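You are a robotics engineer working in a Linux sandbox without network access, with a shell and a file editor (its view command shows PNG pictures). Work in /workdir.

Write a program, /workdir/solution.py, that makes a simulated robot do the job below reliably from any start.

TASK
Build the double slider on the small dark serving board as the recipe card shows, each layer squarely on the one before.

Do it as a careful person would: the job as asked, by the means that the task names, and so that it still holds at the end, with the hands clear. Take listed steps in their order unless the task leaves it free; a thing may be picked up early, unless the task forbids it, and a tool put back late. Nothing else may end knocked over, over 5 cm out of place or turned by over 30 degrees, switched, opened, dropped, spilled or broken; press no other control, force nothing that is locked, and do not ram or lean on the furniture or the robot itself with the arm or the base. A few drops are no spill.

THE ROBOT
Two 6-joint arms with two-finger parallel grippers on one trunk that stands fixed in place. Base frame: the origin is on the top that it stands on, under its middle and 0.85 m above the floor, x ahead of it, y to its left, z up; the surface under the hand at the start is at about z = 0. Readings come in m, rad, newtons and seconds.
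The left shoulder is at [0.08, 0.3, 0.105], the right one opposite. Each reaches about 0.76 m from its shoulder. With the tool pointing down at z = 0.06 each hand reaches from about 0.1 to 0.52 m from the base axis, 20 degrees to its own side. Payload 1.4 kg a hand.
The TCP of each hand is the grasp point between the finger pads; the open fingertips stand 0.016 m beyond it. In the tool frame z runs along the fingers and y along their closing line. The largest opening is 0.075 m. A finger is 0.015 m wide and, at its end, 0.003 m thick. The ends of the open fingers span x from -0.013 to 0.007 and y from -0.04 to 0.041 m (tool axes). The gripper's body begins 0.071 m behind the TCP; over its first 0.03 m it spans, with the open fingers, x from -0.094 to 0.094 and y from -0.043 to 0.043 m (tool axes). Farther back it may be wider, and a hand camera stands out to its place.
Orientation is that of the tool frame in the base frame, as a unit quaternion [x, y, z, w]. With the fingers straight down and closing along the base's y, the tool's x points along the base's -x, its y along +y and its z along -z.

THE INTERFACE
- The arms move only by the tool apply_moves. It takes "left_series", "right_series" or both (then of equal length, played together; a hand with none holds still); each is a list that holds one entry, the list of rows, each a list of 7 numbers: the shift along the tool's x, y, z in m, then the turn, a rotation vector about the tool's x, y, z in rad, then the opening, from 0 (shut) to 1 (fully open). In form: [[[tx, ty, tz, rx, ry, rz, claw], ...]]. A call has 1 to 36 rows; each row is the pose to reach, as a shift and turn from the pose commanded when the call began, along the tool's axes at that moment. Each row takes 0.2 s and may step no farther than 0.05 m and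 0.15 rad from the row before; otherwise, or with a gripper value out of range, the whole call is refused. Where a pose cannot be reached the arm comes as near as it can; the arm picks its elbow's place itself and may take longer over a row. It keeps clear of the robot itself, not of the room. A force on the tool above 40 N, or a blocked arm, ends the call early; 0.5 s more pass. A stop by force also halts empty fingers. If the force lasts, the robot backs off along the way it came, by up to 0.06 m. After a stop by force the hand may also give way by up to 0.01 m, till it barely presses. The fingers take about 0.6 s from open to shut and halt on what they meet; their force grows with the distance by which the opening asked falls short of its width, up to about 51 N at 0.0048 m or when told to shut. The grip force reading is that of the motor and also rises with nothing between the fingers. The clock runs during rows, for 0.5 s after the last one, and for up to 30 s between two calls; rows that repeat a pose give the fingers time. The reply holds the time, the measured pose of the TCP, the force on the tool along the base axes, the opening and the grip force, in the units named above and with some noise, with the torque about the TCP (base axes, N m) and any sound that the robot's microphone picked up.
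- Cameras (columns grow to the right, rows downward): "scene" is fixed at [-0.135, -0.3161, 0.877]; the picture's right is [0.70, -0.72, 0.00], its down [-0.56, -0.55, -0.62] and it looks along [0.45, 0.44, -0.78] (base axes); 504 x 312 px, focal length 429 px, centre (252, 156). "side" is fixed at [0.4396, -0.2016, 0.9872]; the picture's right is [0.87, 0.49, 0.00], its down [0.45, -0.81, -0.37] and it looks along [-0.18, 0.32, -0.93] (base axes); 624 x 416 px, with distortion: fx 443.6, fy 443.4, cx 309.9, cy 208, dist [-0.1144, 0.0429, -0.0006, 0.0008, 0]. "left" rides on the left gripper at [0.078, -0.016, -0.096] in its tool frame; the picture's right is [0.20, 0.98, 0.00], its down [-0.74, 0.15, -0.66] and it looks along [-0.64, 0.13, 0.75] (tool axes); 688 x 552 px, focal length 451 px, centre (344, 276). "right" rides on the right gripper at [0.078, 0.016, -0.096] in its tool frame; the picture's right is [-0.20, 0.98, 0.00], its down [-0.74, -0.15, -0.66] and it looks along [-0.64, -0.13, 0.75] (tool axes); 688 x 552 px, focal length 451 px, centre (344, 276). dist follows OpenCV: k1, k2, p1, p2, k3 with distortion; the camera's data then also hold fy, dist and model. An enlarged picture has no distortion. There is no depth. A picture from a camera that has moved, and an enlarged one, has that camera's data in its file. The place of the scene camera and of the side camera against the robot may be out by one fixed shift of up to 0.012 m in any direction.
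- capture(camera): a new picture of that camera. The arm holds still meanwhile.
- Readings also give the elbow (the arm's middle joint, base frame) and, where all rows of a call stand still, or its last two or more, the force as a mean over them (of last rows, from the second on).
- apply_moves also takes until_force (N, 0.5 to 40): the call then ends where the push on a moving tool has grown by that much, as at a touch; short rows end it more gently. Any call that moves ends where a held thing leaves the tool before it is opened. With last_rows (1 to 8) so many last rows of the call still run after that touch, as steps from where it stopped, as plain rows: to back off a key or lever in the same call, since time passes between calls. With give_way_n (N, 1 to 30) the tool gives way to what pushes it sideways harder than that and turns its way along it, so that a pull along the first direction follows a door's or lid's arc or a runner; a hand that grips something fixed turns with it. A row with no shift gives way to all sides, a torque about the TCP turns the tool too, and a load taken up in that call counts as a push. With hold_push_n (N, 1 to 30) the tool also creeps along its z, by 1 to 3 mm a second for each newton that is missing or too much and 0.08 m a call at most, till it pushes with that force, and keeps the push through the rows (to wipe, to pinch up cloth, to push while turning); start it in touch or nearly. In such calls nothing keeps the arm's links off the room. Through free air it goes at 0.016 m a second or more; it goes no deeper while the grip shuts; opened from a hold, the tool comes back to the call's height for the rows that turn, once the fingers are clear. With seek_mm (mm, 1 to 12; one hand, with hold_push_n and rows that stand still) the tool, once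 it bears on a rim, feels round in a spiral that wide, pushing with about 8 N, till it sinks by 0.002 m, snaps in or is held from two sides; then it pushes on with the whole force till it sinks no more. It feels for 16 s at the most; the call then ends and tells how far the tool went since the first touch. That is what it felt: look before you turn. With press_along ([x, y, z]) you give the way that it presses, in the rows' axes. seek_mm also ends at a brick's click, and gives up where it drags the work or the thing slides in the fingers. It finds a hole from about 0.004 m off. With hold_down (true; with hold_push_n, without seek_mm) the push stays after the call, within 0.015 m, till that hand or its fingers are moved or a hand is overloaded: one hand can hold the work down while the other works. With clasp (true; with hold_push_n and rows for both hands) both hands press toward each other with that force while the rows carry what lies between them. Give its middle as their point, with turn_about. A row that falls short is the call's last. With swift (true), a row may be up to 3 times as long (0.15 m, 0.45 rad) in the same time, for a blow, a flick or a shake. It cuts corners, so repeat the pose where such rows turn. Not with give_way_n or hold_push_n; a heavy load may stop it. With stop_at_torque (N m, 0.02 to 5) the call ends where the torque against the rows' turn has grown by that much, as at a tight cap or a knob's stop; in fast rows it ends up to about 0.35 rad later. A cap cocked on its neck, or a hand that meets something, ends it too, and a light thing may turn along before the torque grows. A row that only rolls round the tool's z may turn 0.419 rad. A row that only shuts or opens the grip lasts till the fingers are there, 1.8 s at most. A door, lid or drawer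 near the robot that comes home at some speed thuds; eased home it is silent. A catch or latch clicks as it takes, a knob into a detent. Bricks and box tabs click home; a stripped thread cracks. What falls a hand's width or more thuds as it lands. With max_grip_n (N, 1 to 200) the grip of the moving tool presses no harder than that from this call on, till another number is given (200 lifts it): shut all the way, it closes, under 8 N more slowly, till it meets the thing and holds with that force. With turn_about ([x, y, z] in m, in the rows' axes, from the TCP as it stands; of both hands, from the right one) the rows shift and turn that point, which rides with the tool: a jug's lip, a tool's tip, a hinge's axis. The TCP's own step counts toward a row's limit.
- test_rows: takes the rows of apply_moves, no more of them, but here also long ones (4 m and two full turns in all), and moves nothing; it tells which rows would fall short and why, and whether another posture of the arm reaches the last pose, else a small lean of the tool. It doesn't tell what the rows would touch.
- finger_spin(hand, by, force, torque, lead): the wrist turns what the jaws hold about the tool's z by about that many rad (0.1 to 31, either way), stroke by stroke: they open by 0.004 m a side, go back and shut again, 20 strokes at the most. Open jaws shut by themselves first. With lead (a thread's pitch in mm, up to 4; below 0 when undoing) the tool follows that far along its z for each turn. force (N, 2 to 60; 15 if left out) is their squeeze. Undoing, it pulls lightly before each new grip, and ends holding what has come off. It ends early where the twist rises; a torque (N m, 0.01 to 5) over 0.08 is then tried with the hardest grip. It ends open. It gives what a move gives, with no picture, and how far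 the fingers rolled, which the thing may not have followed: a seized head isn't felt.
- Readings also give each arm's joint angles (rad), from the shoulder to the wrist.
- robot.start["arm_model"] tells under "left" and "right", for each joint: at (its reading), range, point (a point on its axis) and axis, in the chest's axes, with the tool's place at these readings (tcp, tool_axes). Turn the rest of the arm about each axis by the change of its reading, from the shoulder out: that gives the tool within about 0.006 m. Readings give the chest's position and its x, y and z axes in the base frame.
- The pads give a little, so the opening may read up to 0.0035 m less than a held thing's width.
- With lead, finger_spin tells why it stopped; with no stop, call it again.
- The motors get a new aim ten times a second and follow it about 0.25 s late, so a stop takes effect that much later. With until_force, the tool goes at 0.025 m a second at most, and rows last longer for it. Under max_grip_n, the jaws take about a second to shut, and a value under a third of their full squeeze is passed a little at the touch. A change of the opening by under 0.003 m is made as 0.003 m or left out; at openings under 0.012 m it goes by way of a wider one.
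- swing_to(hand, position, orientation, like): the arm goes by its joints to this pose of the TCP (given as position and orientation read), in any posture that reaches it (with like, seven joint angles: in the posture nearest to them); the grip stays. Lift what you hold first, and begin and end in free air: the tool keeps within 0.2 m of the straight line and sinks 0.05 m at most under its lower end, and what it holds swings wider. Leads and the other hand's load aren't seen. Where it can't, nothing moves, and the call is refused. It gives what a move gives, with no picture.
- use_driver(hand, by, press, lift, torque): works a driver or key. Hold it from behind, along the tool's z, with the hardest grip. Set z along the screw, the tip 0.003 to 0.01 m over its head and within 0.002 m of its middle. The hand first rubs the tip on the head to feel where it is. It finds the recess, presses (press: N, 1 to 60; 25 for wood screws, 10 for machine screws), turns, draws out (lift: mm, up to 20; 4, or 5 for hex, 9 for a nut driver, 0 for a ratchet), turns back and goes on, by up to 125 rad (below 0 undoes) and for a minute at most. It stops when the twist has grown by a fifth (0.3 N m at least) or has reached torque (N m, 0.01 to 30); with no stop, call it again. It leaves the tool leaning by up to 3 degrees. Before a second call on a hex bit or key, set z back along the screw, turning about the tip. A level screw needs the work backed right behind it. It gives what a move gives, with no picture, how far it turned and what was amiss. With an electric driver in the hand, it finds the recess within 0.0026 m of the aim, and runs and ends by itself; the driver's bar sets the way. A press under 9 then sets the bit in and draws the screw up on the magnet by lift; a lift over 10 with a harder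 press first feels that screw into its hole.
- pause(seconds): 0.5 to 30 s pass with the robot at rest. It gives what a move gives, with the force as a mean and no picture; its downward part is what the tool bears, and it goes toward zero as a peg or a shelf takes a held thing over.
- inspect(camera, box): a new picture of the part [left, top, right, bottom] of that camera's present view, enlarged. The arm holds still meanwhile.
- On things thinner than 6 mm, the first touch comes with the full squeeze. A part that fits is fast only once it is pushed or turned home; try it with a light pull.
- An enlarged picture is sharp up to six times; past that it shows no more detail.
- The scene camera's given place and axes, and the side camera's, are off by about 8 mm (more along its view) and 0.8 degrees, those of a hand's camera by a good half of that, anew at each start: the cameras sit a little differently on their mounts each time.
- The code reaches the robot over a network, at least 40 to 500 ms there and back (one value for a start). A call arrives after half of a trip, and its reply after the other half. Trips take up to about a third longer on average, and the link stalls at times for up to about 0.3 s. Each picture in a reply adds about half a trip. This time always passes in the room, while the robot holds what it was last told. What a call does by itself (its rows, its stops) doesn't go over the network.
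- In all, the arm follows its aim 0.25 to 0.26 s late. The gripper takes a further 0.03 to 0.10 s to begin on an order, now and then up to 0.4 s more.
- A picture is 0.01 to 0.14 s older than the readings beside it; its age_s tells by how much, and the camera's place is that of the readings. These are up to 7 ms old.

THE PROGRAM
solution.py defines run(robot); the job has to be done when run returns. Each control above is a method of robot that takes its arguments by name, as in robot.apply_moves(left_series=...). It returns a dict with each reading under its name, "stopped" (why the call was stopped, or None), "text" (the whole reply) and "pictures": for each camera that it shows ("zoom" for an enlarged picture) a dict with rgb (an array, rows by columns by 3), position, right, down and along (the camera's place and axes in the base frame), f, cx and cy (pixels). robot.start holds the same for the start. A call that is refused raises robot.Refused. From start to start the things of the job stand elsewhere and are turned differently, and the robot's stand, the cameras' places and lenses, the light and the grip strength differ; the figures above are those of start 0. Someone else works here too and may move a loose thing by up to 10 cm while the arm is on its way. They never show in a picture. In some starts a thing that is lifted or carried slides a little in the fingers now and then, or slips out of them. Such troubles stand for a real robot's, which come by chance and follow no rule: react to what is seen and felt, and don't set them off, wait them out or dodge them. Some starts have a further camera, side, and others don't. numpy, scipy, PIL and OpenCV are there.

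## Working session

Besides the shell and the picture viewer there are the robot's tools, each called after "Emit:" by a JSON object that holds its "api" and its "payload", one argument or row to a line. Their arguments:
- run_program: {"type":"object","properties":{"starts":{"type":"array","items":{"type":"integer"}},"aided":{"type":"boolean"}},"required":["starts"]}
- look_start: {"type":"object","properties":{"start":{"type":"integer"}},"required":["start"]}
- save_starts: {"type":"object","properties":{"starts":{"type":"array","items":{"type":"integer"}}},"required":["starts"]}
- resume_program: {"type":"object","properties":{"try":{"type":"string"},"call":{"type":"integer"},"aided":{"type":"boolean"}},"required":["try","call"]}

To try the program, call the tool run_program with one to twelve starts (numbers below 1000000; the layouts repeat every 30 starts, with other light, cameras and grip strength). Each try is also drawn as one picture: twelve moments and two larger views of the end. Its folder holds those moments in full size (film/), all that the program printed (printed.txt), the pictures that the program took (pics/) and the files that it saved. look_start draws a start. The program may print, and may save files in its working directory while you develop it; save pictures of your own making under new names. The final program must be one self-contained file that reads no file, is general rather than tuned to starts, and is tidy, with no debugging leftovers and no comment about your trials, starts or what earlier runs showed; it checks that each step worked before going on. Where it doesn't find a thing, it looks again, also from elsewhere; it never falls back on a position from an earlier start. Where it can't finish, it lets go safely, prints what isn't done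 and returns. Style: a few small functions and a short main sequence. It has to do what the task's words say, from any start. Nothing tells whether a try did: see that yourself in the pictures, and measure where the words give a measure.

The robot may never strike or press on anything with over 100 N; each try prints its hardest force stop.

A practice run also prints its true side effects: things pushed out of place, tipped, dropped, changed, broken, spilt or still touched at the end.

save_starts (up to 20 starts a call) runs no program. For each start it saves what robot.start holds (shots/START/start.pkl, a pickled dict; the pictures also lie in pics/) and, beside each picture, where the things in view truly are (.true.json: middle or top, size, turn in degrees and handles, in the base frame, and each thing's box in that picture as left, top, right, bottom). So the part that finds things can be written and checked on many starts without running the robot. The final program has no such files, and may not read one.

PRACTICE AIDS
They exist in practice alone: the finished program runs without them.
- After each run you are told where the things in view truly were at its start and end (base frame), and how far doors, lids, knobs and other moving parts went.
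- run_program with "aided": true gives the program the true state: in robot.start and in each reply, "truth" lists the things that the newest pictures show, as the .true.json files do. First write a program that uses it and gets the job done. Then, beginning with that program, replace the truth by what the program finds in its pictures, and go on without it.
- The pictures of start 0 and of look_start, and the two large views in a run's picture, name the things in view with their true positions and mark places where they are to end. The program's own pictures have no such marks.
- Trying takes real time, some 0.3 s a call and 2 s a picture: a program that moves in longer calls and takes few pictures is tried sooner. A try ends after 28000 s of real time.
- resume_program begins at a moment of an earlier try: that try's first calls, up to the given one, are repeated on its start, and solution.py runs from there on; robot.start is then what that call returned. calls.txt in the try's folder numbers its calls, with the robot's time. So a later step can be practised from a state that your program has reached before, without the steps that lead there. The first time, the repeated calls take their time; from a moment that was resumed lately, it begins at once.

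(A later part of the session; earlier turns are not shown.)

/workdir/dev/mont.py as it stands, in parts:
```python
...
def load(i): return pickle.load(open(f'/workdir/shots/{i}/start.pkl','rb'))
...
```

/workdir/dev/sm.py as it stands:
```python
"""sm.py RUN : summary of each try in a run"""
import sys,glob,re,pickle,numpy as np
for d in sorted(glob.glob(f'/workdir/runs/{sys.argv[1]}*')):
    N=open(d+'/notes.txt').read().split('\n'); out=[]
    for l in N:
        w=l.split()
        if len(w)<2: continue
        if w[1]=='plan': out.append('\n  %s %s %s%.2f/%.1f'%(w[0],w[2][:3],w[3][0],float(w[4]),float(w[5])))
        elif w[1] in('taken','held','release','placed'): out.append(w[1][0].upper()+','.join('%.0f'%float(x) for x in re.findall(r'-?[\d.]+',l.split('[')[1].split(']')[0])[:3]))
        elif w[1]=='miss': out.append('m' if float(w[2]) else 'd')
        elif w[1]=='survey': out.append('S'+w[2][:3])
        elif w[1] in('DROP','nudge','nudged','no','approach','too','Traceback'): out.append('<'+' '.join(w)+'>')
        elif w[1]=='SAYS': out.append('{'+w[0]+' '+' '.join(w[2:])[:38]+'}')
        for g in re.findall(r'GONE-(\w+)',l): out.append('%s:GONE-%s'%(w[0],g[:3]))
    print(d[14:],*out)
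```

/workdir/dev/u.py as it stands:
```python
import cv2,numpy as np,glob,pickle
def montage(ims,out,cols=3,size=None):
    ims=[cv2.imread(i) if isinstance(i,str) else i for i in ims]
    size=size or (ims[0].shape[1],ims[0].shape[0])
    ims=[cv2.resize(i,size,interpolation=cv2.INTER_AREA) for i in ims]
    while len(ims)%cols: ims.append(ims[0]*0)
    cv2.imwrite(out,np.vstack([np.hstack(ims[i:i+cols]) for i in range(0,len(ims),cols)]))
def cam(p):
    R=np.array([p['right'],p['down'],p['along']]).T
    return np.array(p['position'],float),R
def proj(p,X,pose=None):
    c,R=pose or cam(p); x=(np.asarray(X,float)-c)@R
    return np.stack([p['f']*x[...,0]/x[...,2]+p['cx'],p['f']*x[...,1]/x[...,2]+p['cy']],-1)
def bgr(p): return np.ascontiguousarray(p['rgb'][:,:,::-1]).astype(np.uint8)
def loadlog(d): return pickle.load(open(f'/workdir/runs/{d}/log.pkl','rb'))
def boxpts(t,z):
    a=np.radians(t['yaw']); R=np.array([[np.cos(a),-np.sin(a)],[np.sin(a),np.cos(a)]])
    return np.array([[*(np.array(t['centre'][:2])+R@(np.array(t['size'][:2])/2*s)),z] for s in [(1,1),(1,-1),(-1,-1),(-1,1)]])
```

```bash
cd /workdir/dev; cat p1_shapes.py p2_arm.py
```

```text
"""Builds the double slider on the serving board, one checked layer at a time.

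The fixed cameras only tell where to look. Each hand camera is calibrated on its own fingers, and
every picture then refines both the arm's errors and the places of the things from their outlines.
"""
from collections import namedtuple
from itertools import product

import cv2
import numpy as np
from scipy.spatial.transform import Rotation

RECIPE = ("heel", "lettuce", "tomato", "patty", "cheddar", "patty", "cheddar", "crown")

# rings: the shape as rounded rectangles (height, half x, half y, corner radius), in metres
# colours: ranges of hue and chroma, first of its body, then of its glossy fringe
# rough: how far its outline may stray from that shape
# tips: height of the fingertips over its underside in a grip; grip: the opening that holds it
# slack: how far off the stack's axis it may lie without being set right
Kind = namedtuple("Kind", "rings colours rough tips grip slack", defaults=(0, 0, .007))


def disc(*profile):
    return [(z, radius, radius, radius) for z, radius in profile]


def plate(half, corner, thickness):
    return [(0, half, half, corner), (thickness, half, half, corner)]


KINDS = {
    "tray": Kind([(.005, .082, .092, .009), (.0105, .085, .095, .012), (.012, .084, .094, .011)],
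                 [], .0003),
    "board": Kind([(0, .063, .063, .003), (.002, .065, .065, .004), (.018, .065, .065, .004),
                   (.02, .063, .063, .003)], [(15, 55, .15, .8)], .0003),
    "heel": Kind(disc((.0157, .0284)), [(64, 102, .1, .55)], .0005, .004, .051, .015),
    "crown": Kind(disc((.001, .028), (.0067, .0287), (.0154, .0257), (.023, .0174), (.026, .006)),
                  [(48, 84, .5, 1.3), (40, 66, .22, .9)], .0005, .0025, .049),
    "patty": Kind(disc((0, .026), (.004, .0287), (.007, .0288), (.012, .026)),
                  [(5, 45, .12, .65)], .0015, .0025, .051),
    "tomato": Kind(disc((0, .0267), (.008, .0267)), [(0, 42, .65, 3), (-20, 8, .3, 3)], .0005, .002, .046),
    "cheddar": Kind(plate(.0267, .001, .002), [(54, 88, .55, 3)], .0007, .0045, .022, .006),
    "lettuce": Kind(plate(.0318, .026, .002), [(98, 135, .3, 3)], .0012, .0045, .020, .004),
}
LIMP = ("cheddar", "lettuce")
ON_RIBS = LIMP + ("tomato",)
UNMISTAKABLE = ("lettuce", "tomato")
LOOKS_LIKE = {"crown": "cheddar", "cheddar": "cheddar"}
TRAY_FLOOR, TRAY_RIBS = .004, .012
GRIP_FORCE, FOLD_FORCE = 3.5, 10


class GiveUp(Exception):
    """The job cannot be carried on."""


def turn(yaw):
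    c, s = np.cos(yaw), np.sin(yaw)
    return np.array([[c, -s, 0], [s, c, 0], [0, 0, 1]])


def wrap(angle):
    return (angle + np.pi) % (2 * np.pi) - np.pi


def surface_points(rings, count=48):
    angles = (np.arange(count) + .5) * 2 * np.pi / count
    c, s = np.cos(angles), np.sin(angles)
    return np.vstack([np.c_[np.sign(c) * (x - r) + r * c, np.sign(s) * (y - r) + r * s, np.full(count, z)]
                      for z, x, y, r in rings])


SURFACE = {name: surface_points(kind.rings) for name, kind in KINDS.items()}
HALF = {name: np.max(kind.rings, axis=0)[1:] for name, kind in KINDS.items()}
HEIGHT = {name: kind.rings[-1][0] for name, kind in KINDS.items()}


def distance_outside(name, points):
    """Signed distance of points, given in a thing's own axes, from its outline seen from above."""
    corner = HALF[name][2]
    over = np.abs(points[..., :2]) - HALF[name][:2] + corner
    return np.linalg.norm(np.maximum(over, 0), axis=-1) + np.minimum(over.max(-1), 0) - corner


class Belief:
    """Joint Gaussian estimate of the arms' errors and the things' places."""

    def __init__(self):
        self.mean, self.cov = np.zeros(0), np.zeros((0, 0))

    def add(self, count):
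        self.mean, self.cov = np.pad(self.mean, (0, count)), np.pad(self.cov, (0, count))
        return slice(len(self.mean) - count, len(self.mean))

    def reset(self, slot, values, sigma):
        self.mean[slot] = values
        self.cov[slot, :] = self.cov[:, slot] = 0
        self.loosen(slot, sigma)

    def loosen(self, slot, sigma):
        self.cov[slot, slot] += np.diag(np.square(sigma))

    def state(self):
        return self.mean.copy(), self.cov.copy()

    def restore(self, state):
        self.mean, self.cov = state[0].copy(), state[1].copy()


class Thing:
    """Something to track: x, y, z and yaw of its underside, relative to what carries it."""

    def __init__(self, belief, name):
        self.belief, self.name, self.slot = belief, name, belief.add(4)
        self.carrier, self.squeezed_to, self.ever_seen, self.lost, self.grips = None, None, False, True, 0
        belief.loosen(self.slot, [1] * 4)

    def frame(self, mean=None):
        mean = self.belief.mean if mean is None else mean
        origin, axes = self.carrier.frame(mean) if self.carrier else (np.zeros(3), np.eye(3))
        return origin + axes @ mean[self.slot][:3], axes @ turn(mean[self.slot][3])

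    def put(self, position, yaw, sigma, carrier=None, squeezed_to=None):
        origin, axes = carrier.frame() if carrier else (np.zeros(3), np.eye(3))
        self.carrier, self.squeezed_to, self.lost = carrier, squeezed_to, False
        local = [*(position - origin) @ axes, yaw - np.arctan2(axes[1, 0], axes[0, 0])]
        self.belief.reset(self.slot, local, sigma)

    def deformed(self, points):
        """Between the fingers a thing gets narrower, and a limp one folds up like a tent."""
        if not self.squeezed_to or self.name == "tomato":
            return points
        full = 2 * HALF[self.name][1]
        width = min(self.squeezed_to, full)
        ridge = (self.name in LIMP) * .45 * np.sqrt(full ** 2 - width ** 2)
        return points * [1, width / full, 1] + np.outer(ridge * np.cos(np.pi * points[:, 1] / full), [0, 0, 1])

    def drift(self):
        """How far it may shift between two looks. A folded slice rocks in the fingers, but keeps its place."""
        if not self.squeezed_to:
            return .0003, .0003, 0, .003
        return (0, 0, 0, .02) if self.name in LIMP else (.0025, .0005, .0012, .03)

    def roughness(self):
        """How far its outline may stray from its shape. Each further fold creases a slice more."""
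        if self.squeezed_to:
            return max(KINDS[self.name].rough, .0012)
        return KINDS[self.name].rough + .001 * (self.name in LIMP) * min(self.grips, 2)

    def outside(self, points):
        origin, axes = self.frame()
        return distance_outside(self.name, (points - origin) @ axes)

    @property
    def position(self):
        return self.frame()[0]

    @property
    def yaw(self):
        return np.arctan2(*self.frame()[1][1::-1, 0])

    @property
    def top(self):
        return self.position[2] + HEIGHT[self.name]


# ---------------------------------------------------------------- arms

JOINTS = [0, 1, 3, 4, 5, 6]
FULL_OPENING = .075
FINGERTIP = np.array([-.001, 0, .016])
HAND = np.array([(x, side * y, -.08) for x, y in ((.094, 0), (.094, .022), (0, .05), (-.05, .045), (-.05, 0))
                 for side in (1, -1)])
JOINT_PLAY = np.array([6, 18, 16, 11, 11, 9]) * 1e-3
JOINT_ERROR = np.array([12, 12, 18, 65, 30, 40]) * 1e-3

# the place between the fingertips, the way the hand faces and how far the fingers lean that way
Pose = namedtuple("Pose", "tip yaw lean")


def tool_axes(yaw, lean):
    return Rotation.from_euler("ZY", [yaw, -lean]).as_matrix() * [-1, 1, -1]


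def hand_outline(pose):
    return pose.tip + (HAND - FINGERTIP) @ tool_axes(pose.yaw, pose.lean).T


def shifted(pose, back=0.0, height=None):
    tip = pose.tip - back * turn(pose.yaw)[:, 0]
    return pose._replace(tip=tip if height is None else np.r_[tip[:2], height])


class Arm:
    """One arm: kinematics with estimated joint offsets, and moves that allow for joint friction."""

    def __init__(self, robot, side, belief):
        self.robot, self.side, self.belief = robot, side, belief
        model, chest = robot.start["arm_model"][side], np.array(robot.start["chest position"])
        self.home, self.limits, self.pivots, self.hinges = (
            np.array(model[key])[JOINTS] for key in ("at", "range", "point", "axis"))
        self.pivots, self.tcp = self.pivots + chest, np.array(model["tcp"]) + chest
        self.hinges /= np.linalg.norm(self.hinges, axis=1)[:, None]
        self.axes = Rotation.from_matrix(np.transpose(model["tool_axes"])).as_matrix()
        self.slot, self.opening, self.level, self.caution = belief.add(9), FULL_OPENING, np.eye(3), 0
        self.read(robot.start)
        self.aim, self.lead = self.joints, np.array([-JOINT_PLAY, JOINT_PLAY])
        self.blur(JOINT_ERROR, .004)

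    def blur(self, joint_sigma, shift_sigma):
        """Makes the joint offsets and the place of the tool less certain."""
        spread = np.diag(np.r_[joint_sigma * np.ones(6), [shift_sigma] * 3])
        spread[6:, :6] = -self.chain(self.joints)[2][:3] * joint_sigma
        self.belief.cov[self.slot, self.slot] += spread @ spread.T

    def read(self, reply):
        axes = Rotation.from_quat(reply[self.side + "_orientation"]).as_matrix()
        coarse = np.array(reply[self.side + "_joint angles"])[JOINTS]
        self.joints = self.solve(np.array(reply[self.side + "_position"]), axes, coarse)
        self.width = reply[self.side + "_grip_width"]

    def chain(self, joints):
        """The TCP's position, axes and Jacobian at these joint angles."""
        shift, axes, pivots, hinges = np.zeros(3), np.eye(3), [], []
        turns = Rotation.from_rotvec(self.hinges * (joints - self.home)[:, None]).as_matrix()
        for pivot, hinge, step in zip(self.pivots, self.hinges, turns):
            pivots.append(axes @ pivot + shift)
            hinges.append(axes @ hinge)
            shift, axes = pivots[-1] - axes @ step @ pivot, axes @ step
        tcp = axes @ self.tcp + shift
        return tcp, axes @ self.axes, np.hstack([np.cross(hinges, tcp - pivots), hinges]).T

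    def solve(self, tcp, axes, joints):
        for _ in range(25):
            now, now_axes, jacobian = self.chain(joints)
            error = np.r_[tcp - now, Rotation.from_matrix(axes @ now_axes.T).as_rotvec()]
            if np.abs(error).max() < 2e-5:
                break
            step = np.linalg.solve(jacobian.T @ jacobian + 1e-5 * np.eye(6), jacobian.T @ error)
            joints = joints + step / max(1, np.abs(step).max() / .4)
        return joints

    def tool(self, mean=None):
        """Where the TCP truly is, and its axes."""
        error = (self.belief.mean if mean is None else mean)[self.slot]
        tcp, axes, _ = self.chain(self.joints + error[:6])
        return tcp + error[6:], axes

    def frame(self, mean=None):
        """Axes at the fingertips that were level when the hand last gripped."""
        tcp, axes = self.tool(mean)
        return tcp + axes @ FINGERTIP, axes @ self.level

    @property
    def pose(self):
        tcp, axes = self.tool()
        yaw = np.arctan2(-axes[0, 1], axes[1, 1])
        return Pose(tcp + axes @ FINGERTIP, yaw, np.arcsin(axes[:, 2] @ turn(yaw)[:, 0]))

    def bearing(self, point):
        return np.arctan2(*(point - self.pivots[0])[1::-1])

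    def joints_for(self, pose, near):
        error, axes = self.belief.mean[self.slot], tool_axes(pose.yaw, pose.lean)
        return self.solve(pose.tip - axes @ FINGERTIP - error[6:], axes, near + error[:6]) - error[:6]

    def clearance(self, outline):
        """How far the hand stays from the trunk and from the arms' bases."""
        posts = np.array([(0, 0), self.pivots[0, :2], self.pivots[0, :2] * [1, -1]])
        return np.linalg.norm(outline[:, None, :2] - posts, axis=-1).min() - .07

    def reaches(self, pose):
        """The hand must be clear both where it truly is and where the motors take it to be."""
        bearing = self.bearing(pose.tip)
        guess = self.home + self.hinges[:, 2] * [bearing, 0, 0, 0, 0, wrap(pose.yaw - bearing)]
        joints = self.joints_for(pose, guess)
        tcp, axes, _ = self.chain(joints)
        return self.clearance(hand_outline(pose)) > -.01 and self.clearance(tcp + HAND @ axes.T) > self.caution \
            and np.all(np.abs(joints - self.limits.mean(1)) < np.ptp(self.limits, axis=1) / 2 - .08)

    def track(self, poses, stride):
        """Joint angles along eased straight lines through the poses."""
        path, start = [self.joints], self.pose
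        for end in poses:
            swing = wrap(self.bearing(end.tip) - self.bearing(start.tip))
            swing += wrap(end.yaw - self.bearing(end.tip)) - wrap(start.yaw - self.bearing(start.tip))
            count = max(np.linalg.norm(end.tip - start.tip) / stride, abs(swing) / .07,
                        abs(end.lean - start.lean) / .05)
            for t in (1 - np.cos(np.linspace(0, np.pi, int(count) + 2)[1:])) / 2:
                pose = Pose(start.tip + t * (end.tip - start.tip), start.yaw + t * swing,
                            start.lean + t * (end.lean - start.lean))
                path.append(np.clip(self.joints_for(pose, path[-1]), *(self.limits + [.03, -.03]).T))
            start = end
        return path[1:]

    def send(self, aims, opening, **options):
        """Plays joint aims as rows, split up where they would be too long. Tells why it stopped."""
        steps, self.opening = [], opening
        for before, aim in zip([self.aim] + aims, aims):
            motion = self.chain(before)[2] @ (aim - before)
            parts = int(max(np.linalg.norm(motion[:3]) / .045, np.linalg.norm(motion[3:]) / .135)) + 1
            steps += list(np.linspace(before, aim, parts + 1)[1:])
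        for first in range(0, len(steps), 36):
            origin, axes, _ = self.chain(self.aim)
            rows = []
            for self.aim in steps[first:first + 36]:
                tcp, goal, _ = self.chain(self.aim)
                rows.append([*(tcp - origin) @ axes, *Rotation.from_matrix(axes.T @ goal).as_rotvec(),
                             opening / FULL_OPENING])
            reply = self.robot.apply_moves(**{self.side + "_series": [np.array(rows).tolist()]}, **options)
            self.read(reply)
            if reply["stopped"]:
                self.aim = self.joints
                return reply["stopped"]
            if "out of reach" in reply["text"]:
                self.aim = self.joints + np.clip(self.aim - self.joints, *self.lead)
                self.caution = min(self.caution + .003, .015)
                return "out of reach"
        return None

    def move(self, *poses, stride=.022, opening=None):
        """Leads each joint by what its friction holds back, and learns that lead as it goes."""
        at, lead, way, aims = self.joints, self.aim - self.joints, np.zeros(6), []
        for joints in self.track(poses, stride):
            moving = np.abs(joints - at) > .0012
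            way = np.where(moving, np.sign(joints - at), way)
            lead = np.where(moving, np.where(way > 0, self.lead[1], self.lead[0]), lead)
            at = np.where(moving, joints, at)
            aims.append(at + lead)
        opening = self.opening if opening is None else opening
        stopped = self.send(aims + aims[-1:] * 3, opening)
        if not stopped:
            missed = np.clip(at - self.joints, -.006, .006)
            self.lead += .3 * missed * np.array([way < 0, way > 0])
        return stopped

    def settle(self, pose, **options):
        for _ in range(3):
            stopped = self.move(pose, **options)
            if stopped or np.linalg.norm(self.pose.tip - pose.tip) < .0012:
                break
        return stopped

    def touch_down(self):
        """Sinks in short steps until the fingertips rest lightly on something. False if nothing is there."""
        heights = [self.pose.tip[2]]
        step = np.linalg.solve(self.chain(self.joints)[2], [0, 0, -.0012, 0, 0, 0])
        aim = np.where(np.abs(step) > .0004, self.joints + np.where(step > 0, self.lead[1], self.lead[0]), self.aim)
        for count in range(1, 17):
            self.send([aim + count * step], self.opening)
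            heights.append(self.pose.tip[2])
            if count > 2 and heights[-3] - heights[-1] < .0008:
                note("   touch", np.array(heights) * 1e3, LOG[-1][2][self.side + "_wrist_force"][2])
                return True
        return False

    def fingers(self, opening, force=GRIP_FORCE):
        """Gently sets the opening, and waits until the fingers have come to rest."""
        for _ in range(4):
            before = self.width
            self.send([self.aim] * 3, opening, max_grip_n=force)
            if min(abs(self.width - before) / .0006, abs(self.width - opening) / .0015) < 1:
                break
```

```bash
cd /workdir/dev; cat sm.sh; cat ed.py; ls ../runs | tail -30
```

```text
python3 sm.py $1 | sed -E 's/<([0-9]+) DROP (...)[a-z]* ([0-9.]{3,5})[^>]*>/*\2\3/g; s/<([0-9]+) nudge \[([^]]*)\][^>]*>/\1:N(\2)/g; s/<([0-9]+) nudged \[([^]]*)\]>/->(\2)/g; s/approach broken/AB/g; s/ at a distance//g; s/\{[0-9]+ stopped in row [0-9]+ \([a-z]+ hand\): the held?\}/{left}/g'
def sub(f, *pairs):
    p=open(f).read()
    for a,b in zip(pairs[::2],pairs[1::2]):
        assert p.count(a)==1,(f,a,p.count(a))
        p=p.replace(a,b)
    open(f,'w').write(p)
028_start2
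029_start10
029_start7
030_start30
030_start31
030_start33
030_start44
030_start46
030_start47
031_start44
032_start31
032_start33
032_start44
032_start48
032_start49
033_start1
033_start14
033_start3
033_start7
034_start10
034_start13
034_start4
034_start8
035_start32
035_start34
035_start36
035_start37
035_start38
035_start39
rp
```

```bash
cd /workdir/dev; cp p4_job.py p4_job_v5.py; cp p3_see.py p3_see_v5.py; cp p2_arm.py p2_arm_v5.py; cp p1_shapes.py p1_shapes_v5.py; ls ../runs/035_start39; head -c 6000 ../runs/035_start39/notes.txt; cat rp.py | head -60
```

```text
calls.txt
dbg
film
film.png
log.pkl
notes.txt
pics
printed.txt
solution.py
2 survey heel [ 262. -122.    4.]
5     fill 0
5     try patty 0.96473396 [ 268. -166.    4.] 1.00 1.00/1.00
5     try heel 0.8439849 [274. -78.   4.] 0.97 0.97/0.97
5     try patty 0.71478945 [ 366. -156.    4.] 1.00 1.00/0.62
5     try cheddar 0.6629715 [374. -72.  12.] 0.41 0.41/1.00
5     try crown 0.645908 [362. -78.   4.] 1.00 1.00/1.00
5     try tray 0.7526051 [ 376. -132.    0.] 0.58 0.58/0.60 0.43 0.43/0.51
5     try tray 0.69800115 [ 314. -134.    0.] 0.95 0.95/0.82 0.66 0.66/0.76
5     try tray 0.6128603 [ 380. -124.    0.] 0.36 0.36/0.29 0.31 0.31/0.31
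5   look r pat 1.00/1.00 hee 0.97/0.97 pat 1.00/0.62 cro 1.00/1.00 tra 0.95/0.82
7 survey board [380.  20.   0.]
11     fill 0
11     try board 0.53503036 [384.  40.   0.] 0.96 0.96/0.95
11     try cheddar 0.98155075 [234.  56.  12.] 1.00 1.00/1.00
11     try lettuce 0.8927425 [246. 134.  12.] 1.00 1.00/0.63
11     try tray 0.46647683 [214. 104.   0.] 0.62 0.62/0.39 2.00 1.00/0.33
11   look l cro 1.00/0.40 hee 0.79/1.00 boa 0.96/0.95 che 1.00/1.00 let 1.00/0.63 tra 1.00/0.33
11 plan heel right 0.05 0 0.1135
15     fill 0
15   look r cro 1.00/0.65 boa 0.75/0.35 hee 0.98/1.00 pat 1.00/1.00 pat 0.97/0.61 tra 0.92/0.72 tra 1.00/0.06
19     fill 0
19   look r cro 1.00/0.43 boa 0.62/0.30 hee 1.00/1.00 pat 1.00/0.49 pat 1.00/0.61 tra 0.93/0.35
19   miss 0.0234 [-0.7  0.8  1. ]
23     fill 0
23   look r cro 1.00/0.37 boa 0.32/0.20 hee 0.97/0.96 pat 1.00/0.44 pat 0.95/0.29 tra 0.77/0.29
23   miss 0 [ 0.2 -0.5 -1. ]
23 arrived [ 0.5 -0.2 -1. ]
24 taken [ 0.2 -0.  -2.7  0. ] 0.0511 0
26     fill 1
26   look r hee 1.00/0.73 cro 1.00/0.24 boa 0.62/0.28 pat 1.00/1.00 pat 0.93/0.77 che 1.00/0.14 tra 0.88/0.42 tra 1.00/0.09
26 held [-2.2 -0.  -2.8  1.5] 0.0511
28     fill 1
28     try board 0.40313956 [444.  34.   0.] 0.94 0.94/0.38
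28   look r hee 1.00/0.74 cro 0.88/0.34 che 1.00/0.09 GONE-board 0.25/0.77
28 approach broken at a distance
28 survey board [386.6  31.4   0. ]
30     fill 1
30     try cheddar 0.45499563 [154.  66.  12.] 1.00 1.00/0.36
30     try cheddar 0.4275321 [350.  -6.  12.] 0.50 0.50/0.52
30   look r hee 1.00/0.74 cro 0.97/1.00 pat 1.00/0.30 pat 0.93/1.00 che 0.87/1.00 let 0.75/1.00 tra 0.90/0.49 tra 1.00/0.46
32 survey board [434.  24.   0.]
34     fill 1
34     try cheddar 0.36078364 [374. -20.  12.] 0.46 0.46/0.48
34   look r hee 0.98/0.74 cro 0.80/1.00 pat 1.00/0.33 pat 0.93/1.00 che 0.95/1.00 let 0.82/0.80 tra 0.96/0.45 tra 1.00/0.34
34 survey board [308.7 324.9  64.1]
36     fill 1
36     try board 0.45472512 [390.   6.   0.] 0.00 0.00/0.00
36     try cheddar 0.902282 [144.  68.  12.] 1.00 1.00/1.00
36     try tomato 0.7094641 [156. 140.  12.] 0.89 0.89/0.75
36   look r hee 1.00/0.74 cro 0.84/0.60 tra 0.72/0.29 tra 0.94/0.67 che 1.00/1.00 tom 0.89/0.75
36 survey board [290.2 202.5  64.1]
38     fill 1
38     try board 0.4604591 [394.  -2.   0.] 0.00 0.00/0.00
38   look r hee 1.00/0.72 cro 0.82/0.93 tom 0.88/1.00 che 0.59/0.55 che 0.97/1.00 tra 0.63/0.29 tra 0.94/0.65
38 survey board [215.3 104.1  64.1]
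40     fill 1
40     try board 0.45210454 [386.   6.   0.] 0.00 0.00/0.00
40   look r hee 1.00/0.72 cro 0.92/0.56 tom 1.00/0.54 che 0.76/1.00 tra 0.69/0.30 tra 0.82/0.62
40 survey board [126.8  59.   64.1]
42     fill 1
42   look r hee 1.00/0.72 che 1.00/0.42 tra 0.83/0.23 tra 0.74/0.35
42 survey board [477.8 341.8  64.1]
44     fill 1
44     try board 0.36632448 [380.  10.   0.] 0.00 0.00/0.00
44   look r hee 1.00/0.72 cro 0.89/1.00 tom 0.89/1.00 pat 0.96/0.35 pat 1.00/0.47 che 0.81/1.00 let 0.68/0.85 che 0.97/1.00 tra 0.97/0.38 tra 0.92/0.68
44 survey board [446.7 136.3  64.1]
46     fill 1
46   look r hee 1.00/0.72 cro 0.97/1.00 tom 0.94/0.46 pat 1.00/0.42 pat 0.86/1.00 che 0.92/1.00 let 0.70/1.00 che 0.97/0.60 tra 0.87/0.38 tra 1.00/0.51
46 survey board [321.  -29.1  64.1]
48     fill 1
48   look r hee 1.00/0.72 cro 0.84/0.58 tom 1.00/0.23 pat 1.00/0.76 pat 0.92/1.00 che 0.89/1.00 let 0.77/1.00 che 1.00/0.47 tra 0.93/0.59 tra 1.00/0.54
48 survey board [ 172.2 -104.8   64.1]
50     fill 1
50   look r hee 1.00/0.72 cro 1.00/0.37 pat 0.92/1.00 pat 1.00/0.78 che 0.95/0.59 tra 0.66/0.39 tra 0.95/0.49
50 survey board [ 308.7 -325.1   64.1]
52     fill 0.9991
52   look r hee 1.00/0.72 pat 1.00/0.40 pat 0.91/0.98 tra 1.00/0.23
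52 survey board [ 290.2 -202.7   64.1]
54     fill 1
54   look r hee 1.00/0.73 pat 0.91/0.72 tra 0.81/0.59
54 survey board [ 215.3 -104.3   64.1]
56     fill 1
56     try board 0.41308033 [402.  26.   0.] 0.90 0.90/0.61
56   look r hee 1.00/0.74 tom 1.00/0.29 pat 0.90/1.00 pat 0.92/1.00 che 0.88/0.81 tra 1.00/0.22 tra 0.85/0.59 boa 0.90/0.61
58     fill 1
58   look r hee 1.00/0.74 boa 0.99/0.73
62     fill 1
62   look r hee 1.00/0.74 boa 0.56/0.53
62   miss 0.012 [ 1.3  2.5 -0.5]
66     fill 0.9995
66   look r hee 1.00/0.73 boa 0.47/0.59
66   miss 0.012 [  2.8   1.5 -15.2]
70     fill 1
70   look r hee 1.00/0.74 boa 0.99/0.68
70   miss 0.012 [-11.5  10.8  -6.9]
74     fill 1
74   look r hee 1.00/0.74 boa 0.65/0.52
74   miss 0.012 [-1.1 -4.7 -4.1]
78     fill 1
78   look r hee 1.00/0.74 boa 0.81/0.54
78   miss 0 [ 0.3 -3.8  0.6]
80     fill 1
80   look r hee 1.00/0.74 boa 0.86/0.55
80   miss 0 [ 0.2 -3.3  1.1]
80 arrived [ 2.3 -2.4  1.1]
80 release [-1.3 -0.1 -4.  85.1] 0.0511 0
83     fill 0
83   look r hee 1.00/1.00 boa 0.92/0.81
83 placed [  4.   -3.8  20.1 772. ]
83 stacked 0
83 plan lettuce left 0.15 -0.9973 0.1175
87     fill 0
87   look l tom 1.00/0.83 boa 0.82/0.14 che 0.98/1.00 let 0.89/1.00 tra 0.79/0.35 tra 0.97/0.64
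90     fill 0
90   look l tom 0.87/0.58 boa 0.67/0.08 che 1.00/0.16 che 0.95/1.00 let 0.75/1.00 tra 0.72/0.27 tra 0.93/0.44
90   miss 0.008603 [-0.2 -0.6 -0. ]
92     fill 0
92   look l tom 0.98/0.45 boa 0.90/0.06 che 0.96/1.00 let 0.88/1.00 tra 0.50/0.23 tra 0.93/0.46
92   miss 0 [-1.2 -0.6  1. ]
92 arrived [-0.4  1.3  1. ]
99    touch [18.1 16.5 15.7 13.8 12.9 11.8 11.5 11.4] 6.6
101 taken [ 1.2 -0.  -0.  -0. ] 0.0185 1
103     fill 0.879
103   look l let 0.56/0.56 hee 0.95/0."""perception replay with grips: rp.py RUN last [first printed]"""
import sys,os,shutil,glob
from lg import *
src=''.join(open(f).read() for f in('p1_shapes.py','p2_arm.py','p3_see.py','p4_job.py','wrap.py'))
exec(src)
def replay(run,last,out='/workdir/runs/rp/'):
    global OUT
    st,L,F=ld(run); OUT=out; shutil.rmtree(out,ignore_errors=True); os.makedirs(out); LOG.clear(); NOTES.clear()
    ev=[l.split() for l in open(sorted(glob.glob(f'/workdir/runs/{run}*'))[-1]+'/notes.txt')]
    ev=[w for w in ev if len(w)>1 and w[1] in('taken','release','stacked')]
    class R:
        start=st
        def capture(s,camera): return LOG[-1][2]
    sc=Scene(R())
    for n,k,r in L[:last]:
        LOG.append((n,k,r))
        if n=='apply_moves': sc.busy=sc.arms['right_series' in k]; sc.busy.read(r)
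        elif n=='capture' and k['camera'] in('left','right'): sc.look(sc.arms[k['camera']=='right'])
        for w in ev:
            if int(w[0])==len(LOG):
                f=sc.foods[int(w[-1])]
                if w[1]=='taken': sc.grasp(sc.busy,f)
                elif w[1]=='release': sc.lay_on_stack(f,f.position); sc.taken=None
                else: sc.stack.append(f); note('stacked',f.name,f.lost,(f.position-np.r_[sc.stack_axis(),0])*1e3)
    return sc
if __name__=='__main__':
    sc=replay(sys.argv[1],int(sys.argv[2])); print('\n'.join(l for l in NOTES if int(l.split()[0])>=int((sys.argv+[0])[3]) and 'fill 0' != l[-6:]))
```

```bash
cd /workdir/dev; ls ../runs/035_start39/dbg | head -30; cat sh.py; python3 sh.py 035_start39 26:80
```

```text
005.jpg
011.jpg
015.jpg
019.jpg
023.jpg
026.jpg
028.jpg
030.jpg
034.jpg
036.jpg
038.jpg
040.jpg
042.jpg
044.jpg
046.jpg
048.jpg
050.jpg
052.jpg
054.jpg
056.jpg
058.jpg
062.jpg
066.jpg
070.jpg
074.jpg
078.jpg
080.jpg
083.jpg
087.jpg
090.jpg
import sys
from u import *
d=sorted(glob.glob(f'/workdir/runs/{sys.argv[1]}*'))[-1]
lo,hi=[int(a) for a in sys.argv[2].split(':')]
f=[x for x in sorted(glob.glob(d+'/dbg/*.jpg')) if lo<=int(x[-7:-4])<=hi]
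cols=int(sys.argv[3]) if len(sys.argv)>3 else 4; W=int(sys.argv[4]) if len(sys.argv)>4 else 1600
ims=[]
for x in f:
    im=cv2.imread(x)[:400]; cv2.putText(im,x[-7:-4],(5,390),0,1,(0,255,255),2); ims.append(im)
w=W//cols; montage(ims,'/workdir/dev/m.png',cols,(w,int(w*400/688)))
```

View /workdir/dev/m.png

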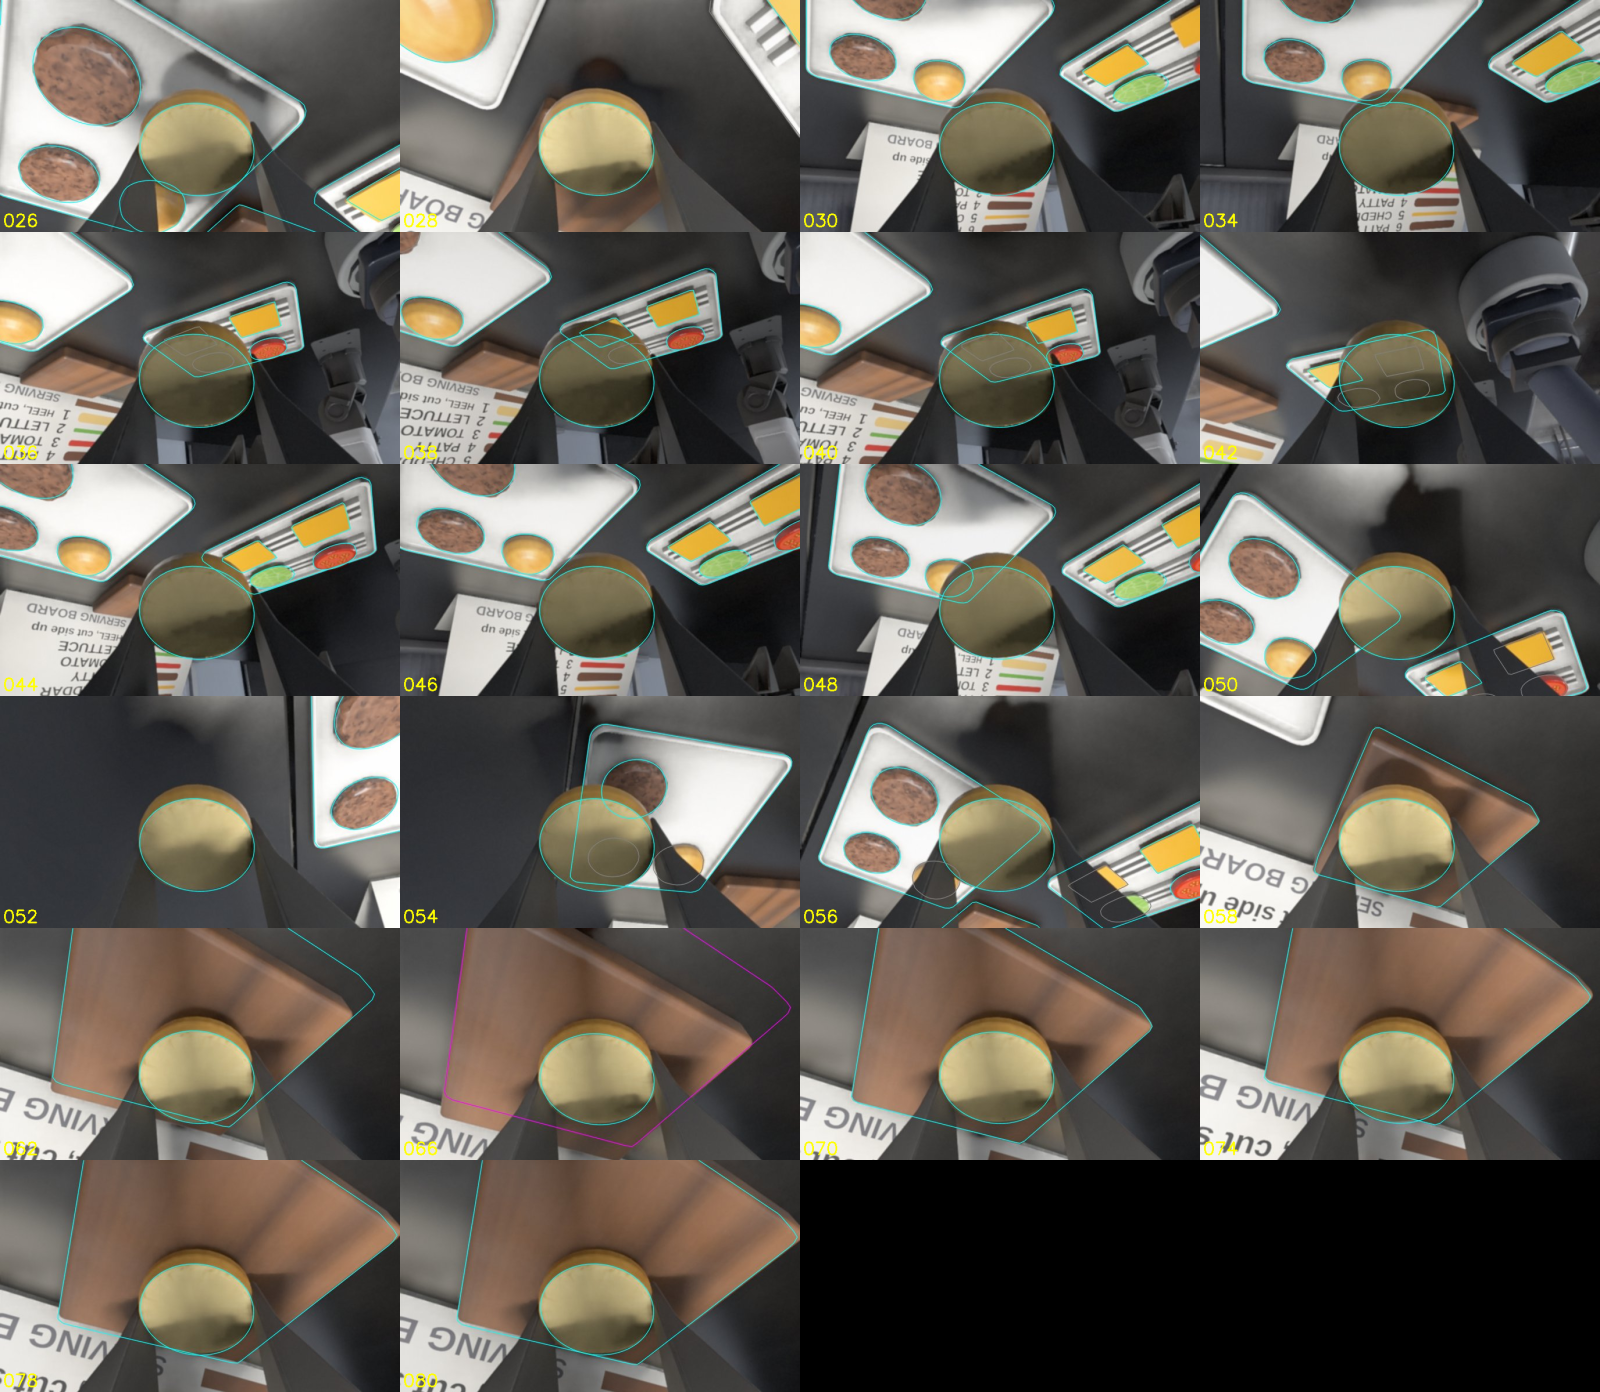

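```bash
cd /workdir/dev; python3 - <<'E'
import glob,json,numpy as np
for s in range(20):
    f=glob.glob(f'/workdir/shots/{s}/pics/*scene.true.json')
    if not f: continue
    T=json.load(open(f[0]))
    T=T if isinstance(T,list) else T.get('things',T)
    if s==0: print([ (t['name'],t.get('size')) for t in T]); print([t for t in T if 'card' in t['name']])
    out=[]
    for t in T:
        if 'card' in t['name'] or 'board' in t['name']:
            p=np.array(t.get('middle') or t.get('top'))
            out.append((t['name'][:9],np.round(p,3).tolist(),[round(float(np.hypot(p[0]-.06,p[1]-y)),2) for y in(.3,-.3)]))
    print(s,out)
E
```

```text
[('slider heel', None), ('lettuce leaf', None), ('tomato slice', None), ('slider patty', None), ('slider patty', None), ('cheddar slice', None), ('cheddar slice', None), ('slider crown', None), ('serving board', [0.13, 0.13, 0.02]), ('garnish tray', [0.17, 0.19, 0.012]), ('bun tray', [0.17, 0.19, 0.012]), ('recipe card', [0.42, 0.193, 0.265])]
[{'name': 'recipe card', 'centre': [0.606, 0.115, 0.133], 'size': [0.42, 0.193, 0.265], 'yaw': -99.0, 'tilt': 0, 'foot_top_z': [0.0, 0.265], 'box': [249, 0, 425, 184]}]Traceback (most recent call last):
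    return bound(*args, **kwds)
TypeError: unsupported operand type(s) for *: 'NoneType' and 'float'

During handling of the above exception, another exception occurred:

Traceback (most recent call last):
  File "<stdin>", line 12, in <module>
TypeError: unsupported operand type(s) for *: 'NoneType' and 'float'
```

```bash
cd /workdir/dev; python3 - <<'E'
import glob,json,numpy as np
for s in range(20):
    T=[]
    for f in glob.glob(f'/workdir/shots/{s}/pics/*.true.json'):
        X=json.load(open(f)); T+=X if isinstance(X,list) else X.get('things',X)
    c=[t for t in T if 'card' in t['name']]; b=[t for t in T if 'board' in t['name']]
    if not c or not b: continue
    c,b=c[0],b[0]
    a=np.radians(c['yaw']); R=np.array([[np.cos(a),-np.sin(a)],[np.sin(a),np.cos(a)]])
    def d(p):
        l=np.abs((np.array(p)-c['centre'][:2])@R)-np.array(c['size'][:2])/2
        return round(float(np.linalg.norm(np.maximum(l,0))),3)
    print(s,c['centre'][:2],c['yaw'],'board',b['centre'][:2],'card dist L,R,board',d((.06,.3)),d((.06,-.3)),d(b['centre'][:2]), 'board dist',[round(float(np.hypot(b['centre'][0]-.06,b['centre'][1]-y)),2) for y in(.3,-.3)])
E
```

```text
0 [0.606, 0.115] -99.0 board [0.204, 0.026] card dist L,R,board 0.472 0.473 0.287 board dist [0.31, 0.36]
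1 [0.578, -0.05] -79.0 board [0.253, -0.02] card dist L,R,board 0.416 0.46 0.217 board dist [0.37, 0.34]
2 [0.58, -0.063] -53.0 board [0.334, -0.26] card dist L,R,board 0.405 0.461 0.219 board dist [0.62, 0.28]
3 [0.582, -0.012] -75.0 board [0.333, -0.062] card dist L,R,board 0.398 0.482 0.157 board dist [0.45, 0.36]
4 [0.572, -0.108] -82.0 board [0.303, -0.07] card dist L,R,board 0.442 0.437 0.165 board dist [0.44, 0.33]
5 [0.559, -0.052] -95.0 board [0.303, -0.07] card dist L,R,board 0.442 0.387 0.157 board dist [0.44, 0.33]
6 [0.548, 0.002] -72.0 board [0.164, -0.015] card dist L,R,board 0.355 0.461 0.274 board dist [0.33, 0.3]
7 [0.653, -0.033] -90.0 board [0.274, -0.064] card dist L,R,board 0.512 0.5 0.282 board dist [0.42, 0.32]
8 [0.574, 0.014] -104.0 board [0.338, -0.054] card dist L,R,board 0.471 0.393 0.116 board dist [0.45, 0.37]
9 [0.604, 0.055] -91.0 board [0.377, 0.026] card dist L,R,board 0.452 0.467 0.13 board dist [0.42, 0.45]
10 [0.496, -0.018] -86.0 board [0.287, -0.019] card dist L,R,board 0.345 0.36 0.112 board dist [0.39, 0.36]
11 [0.62, -0.006] -103.0 board [0.317, -0.085] card dist L,R,board 0.518 0.433 0.181 board dist [0.46, 0.34]
12 [0.642, -0.015] -92.0 board [0.303, 0.03] card dist L,R,board 0.503 0.485 0.244 board dist [0.36, 0.41]
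13 [0.482, -0.041] -37.0 board [0.299, -0.224] card dist L,R,board 0.332 0.364 0.16 board dist [0.58, 0.25]
14 [0.562, -0.023] -41.0 board [0.334, -0.189] card dist L,R,board 0.381 0.442 0.178 board dist [0.56, 0.3]
15 [0.606, -0.069] -82.0 board [0.39, -0.076] card dist L,R,board 0.456 0.476 0.118 board dist [0.5, 0.4]
16 [0.57, -0.072] -81.0 board [0.303, -0.07] card dist L,R,board 0.422 0.443 0.167 board dist [0.44, 0.33]
17 [0.603, -0.106] -93.0 board [0.295, -0.063] card dist L,R,board 0.496 0.436 0.213 board dist [0.43, 0.33]
18 [0.567, -0.091] -99.0 board [0.347, -0.068] card dist L,R,board 0.475 0.379 0.124 board dist [0.47, 0.37]
19 [0.584, -0.064] -85.0 board [0.154, -0.004] card dist L,R,board 0.441 0.446 0.327 board dist [0.32, 0.31]
```

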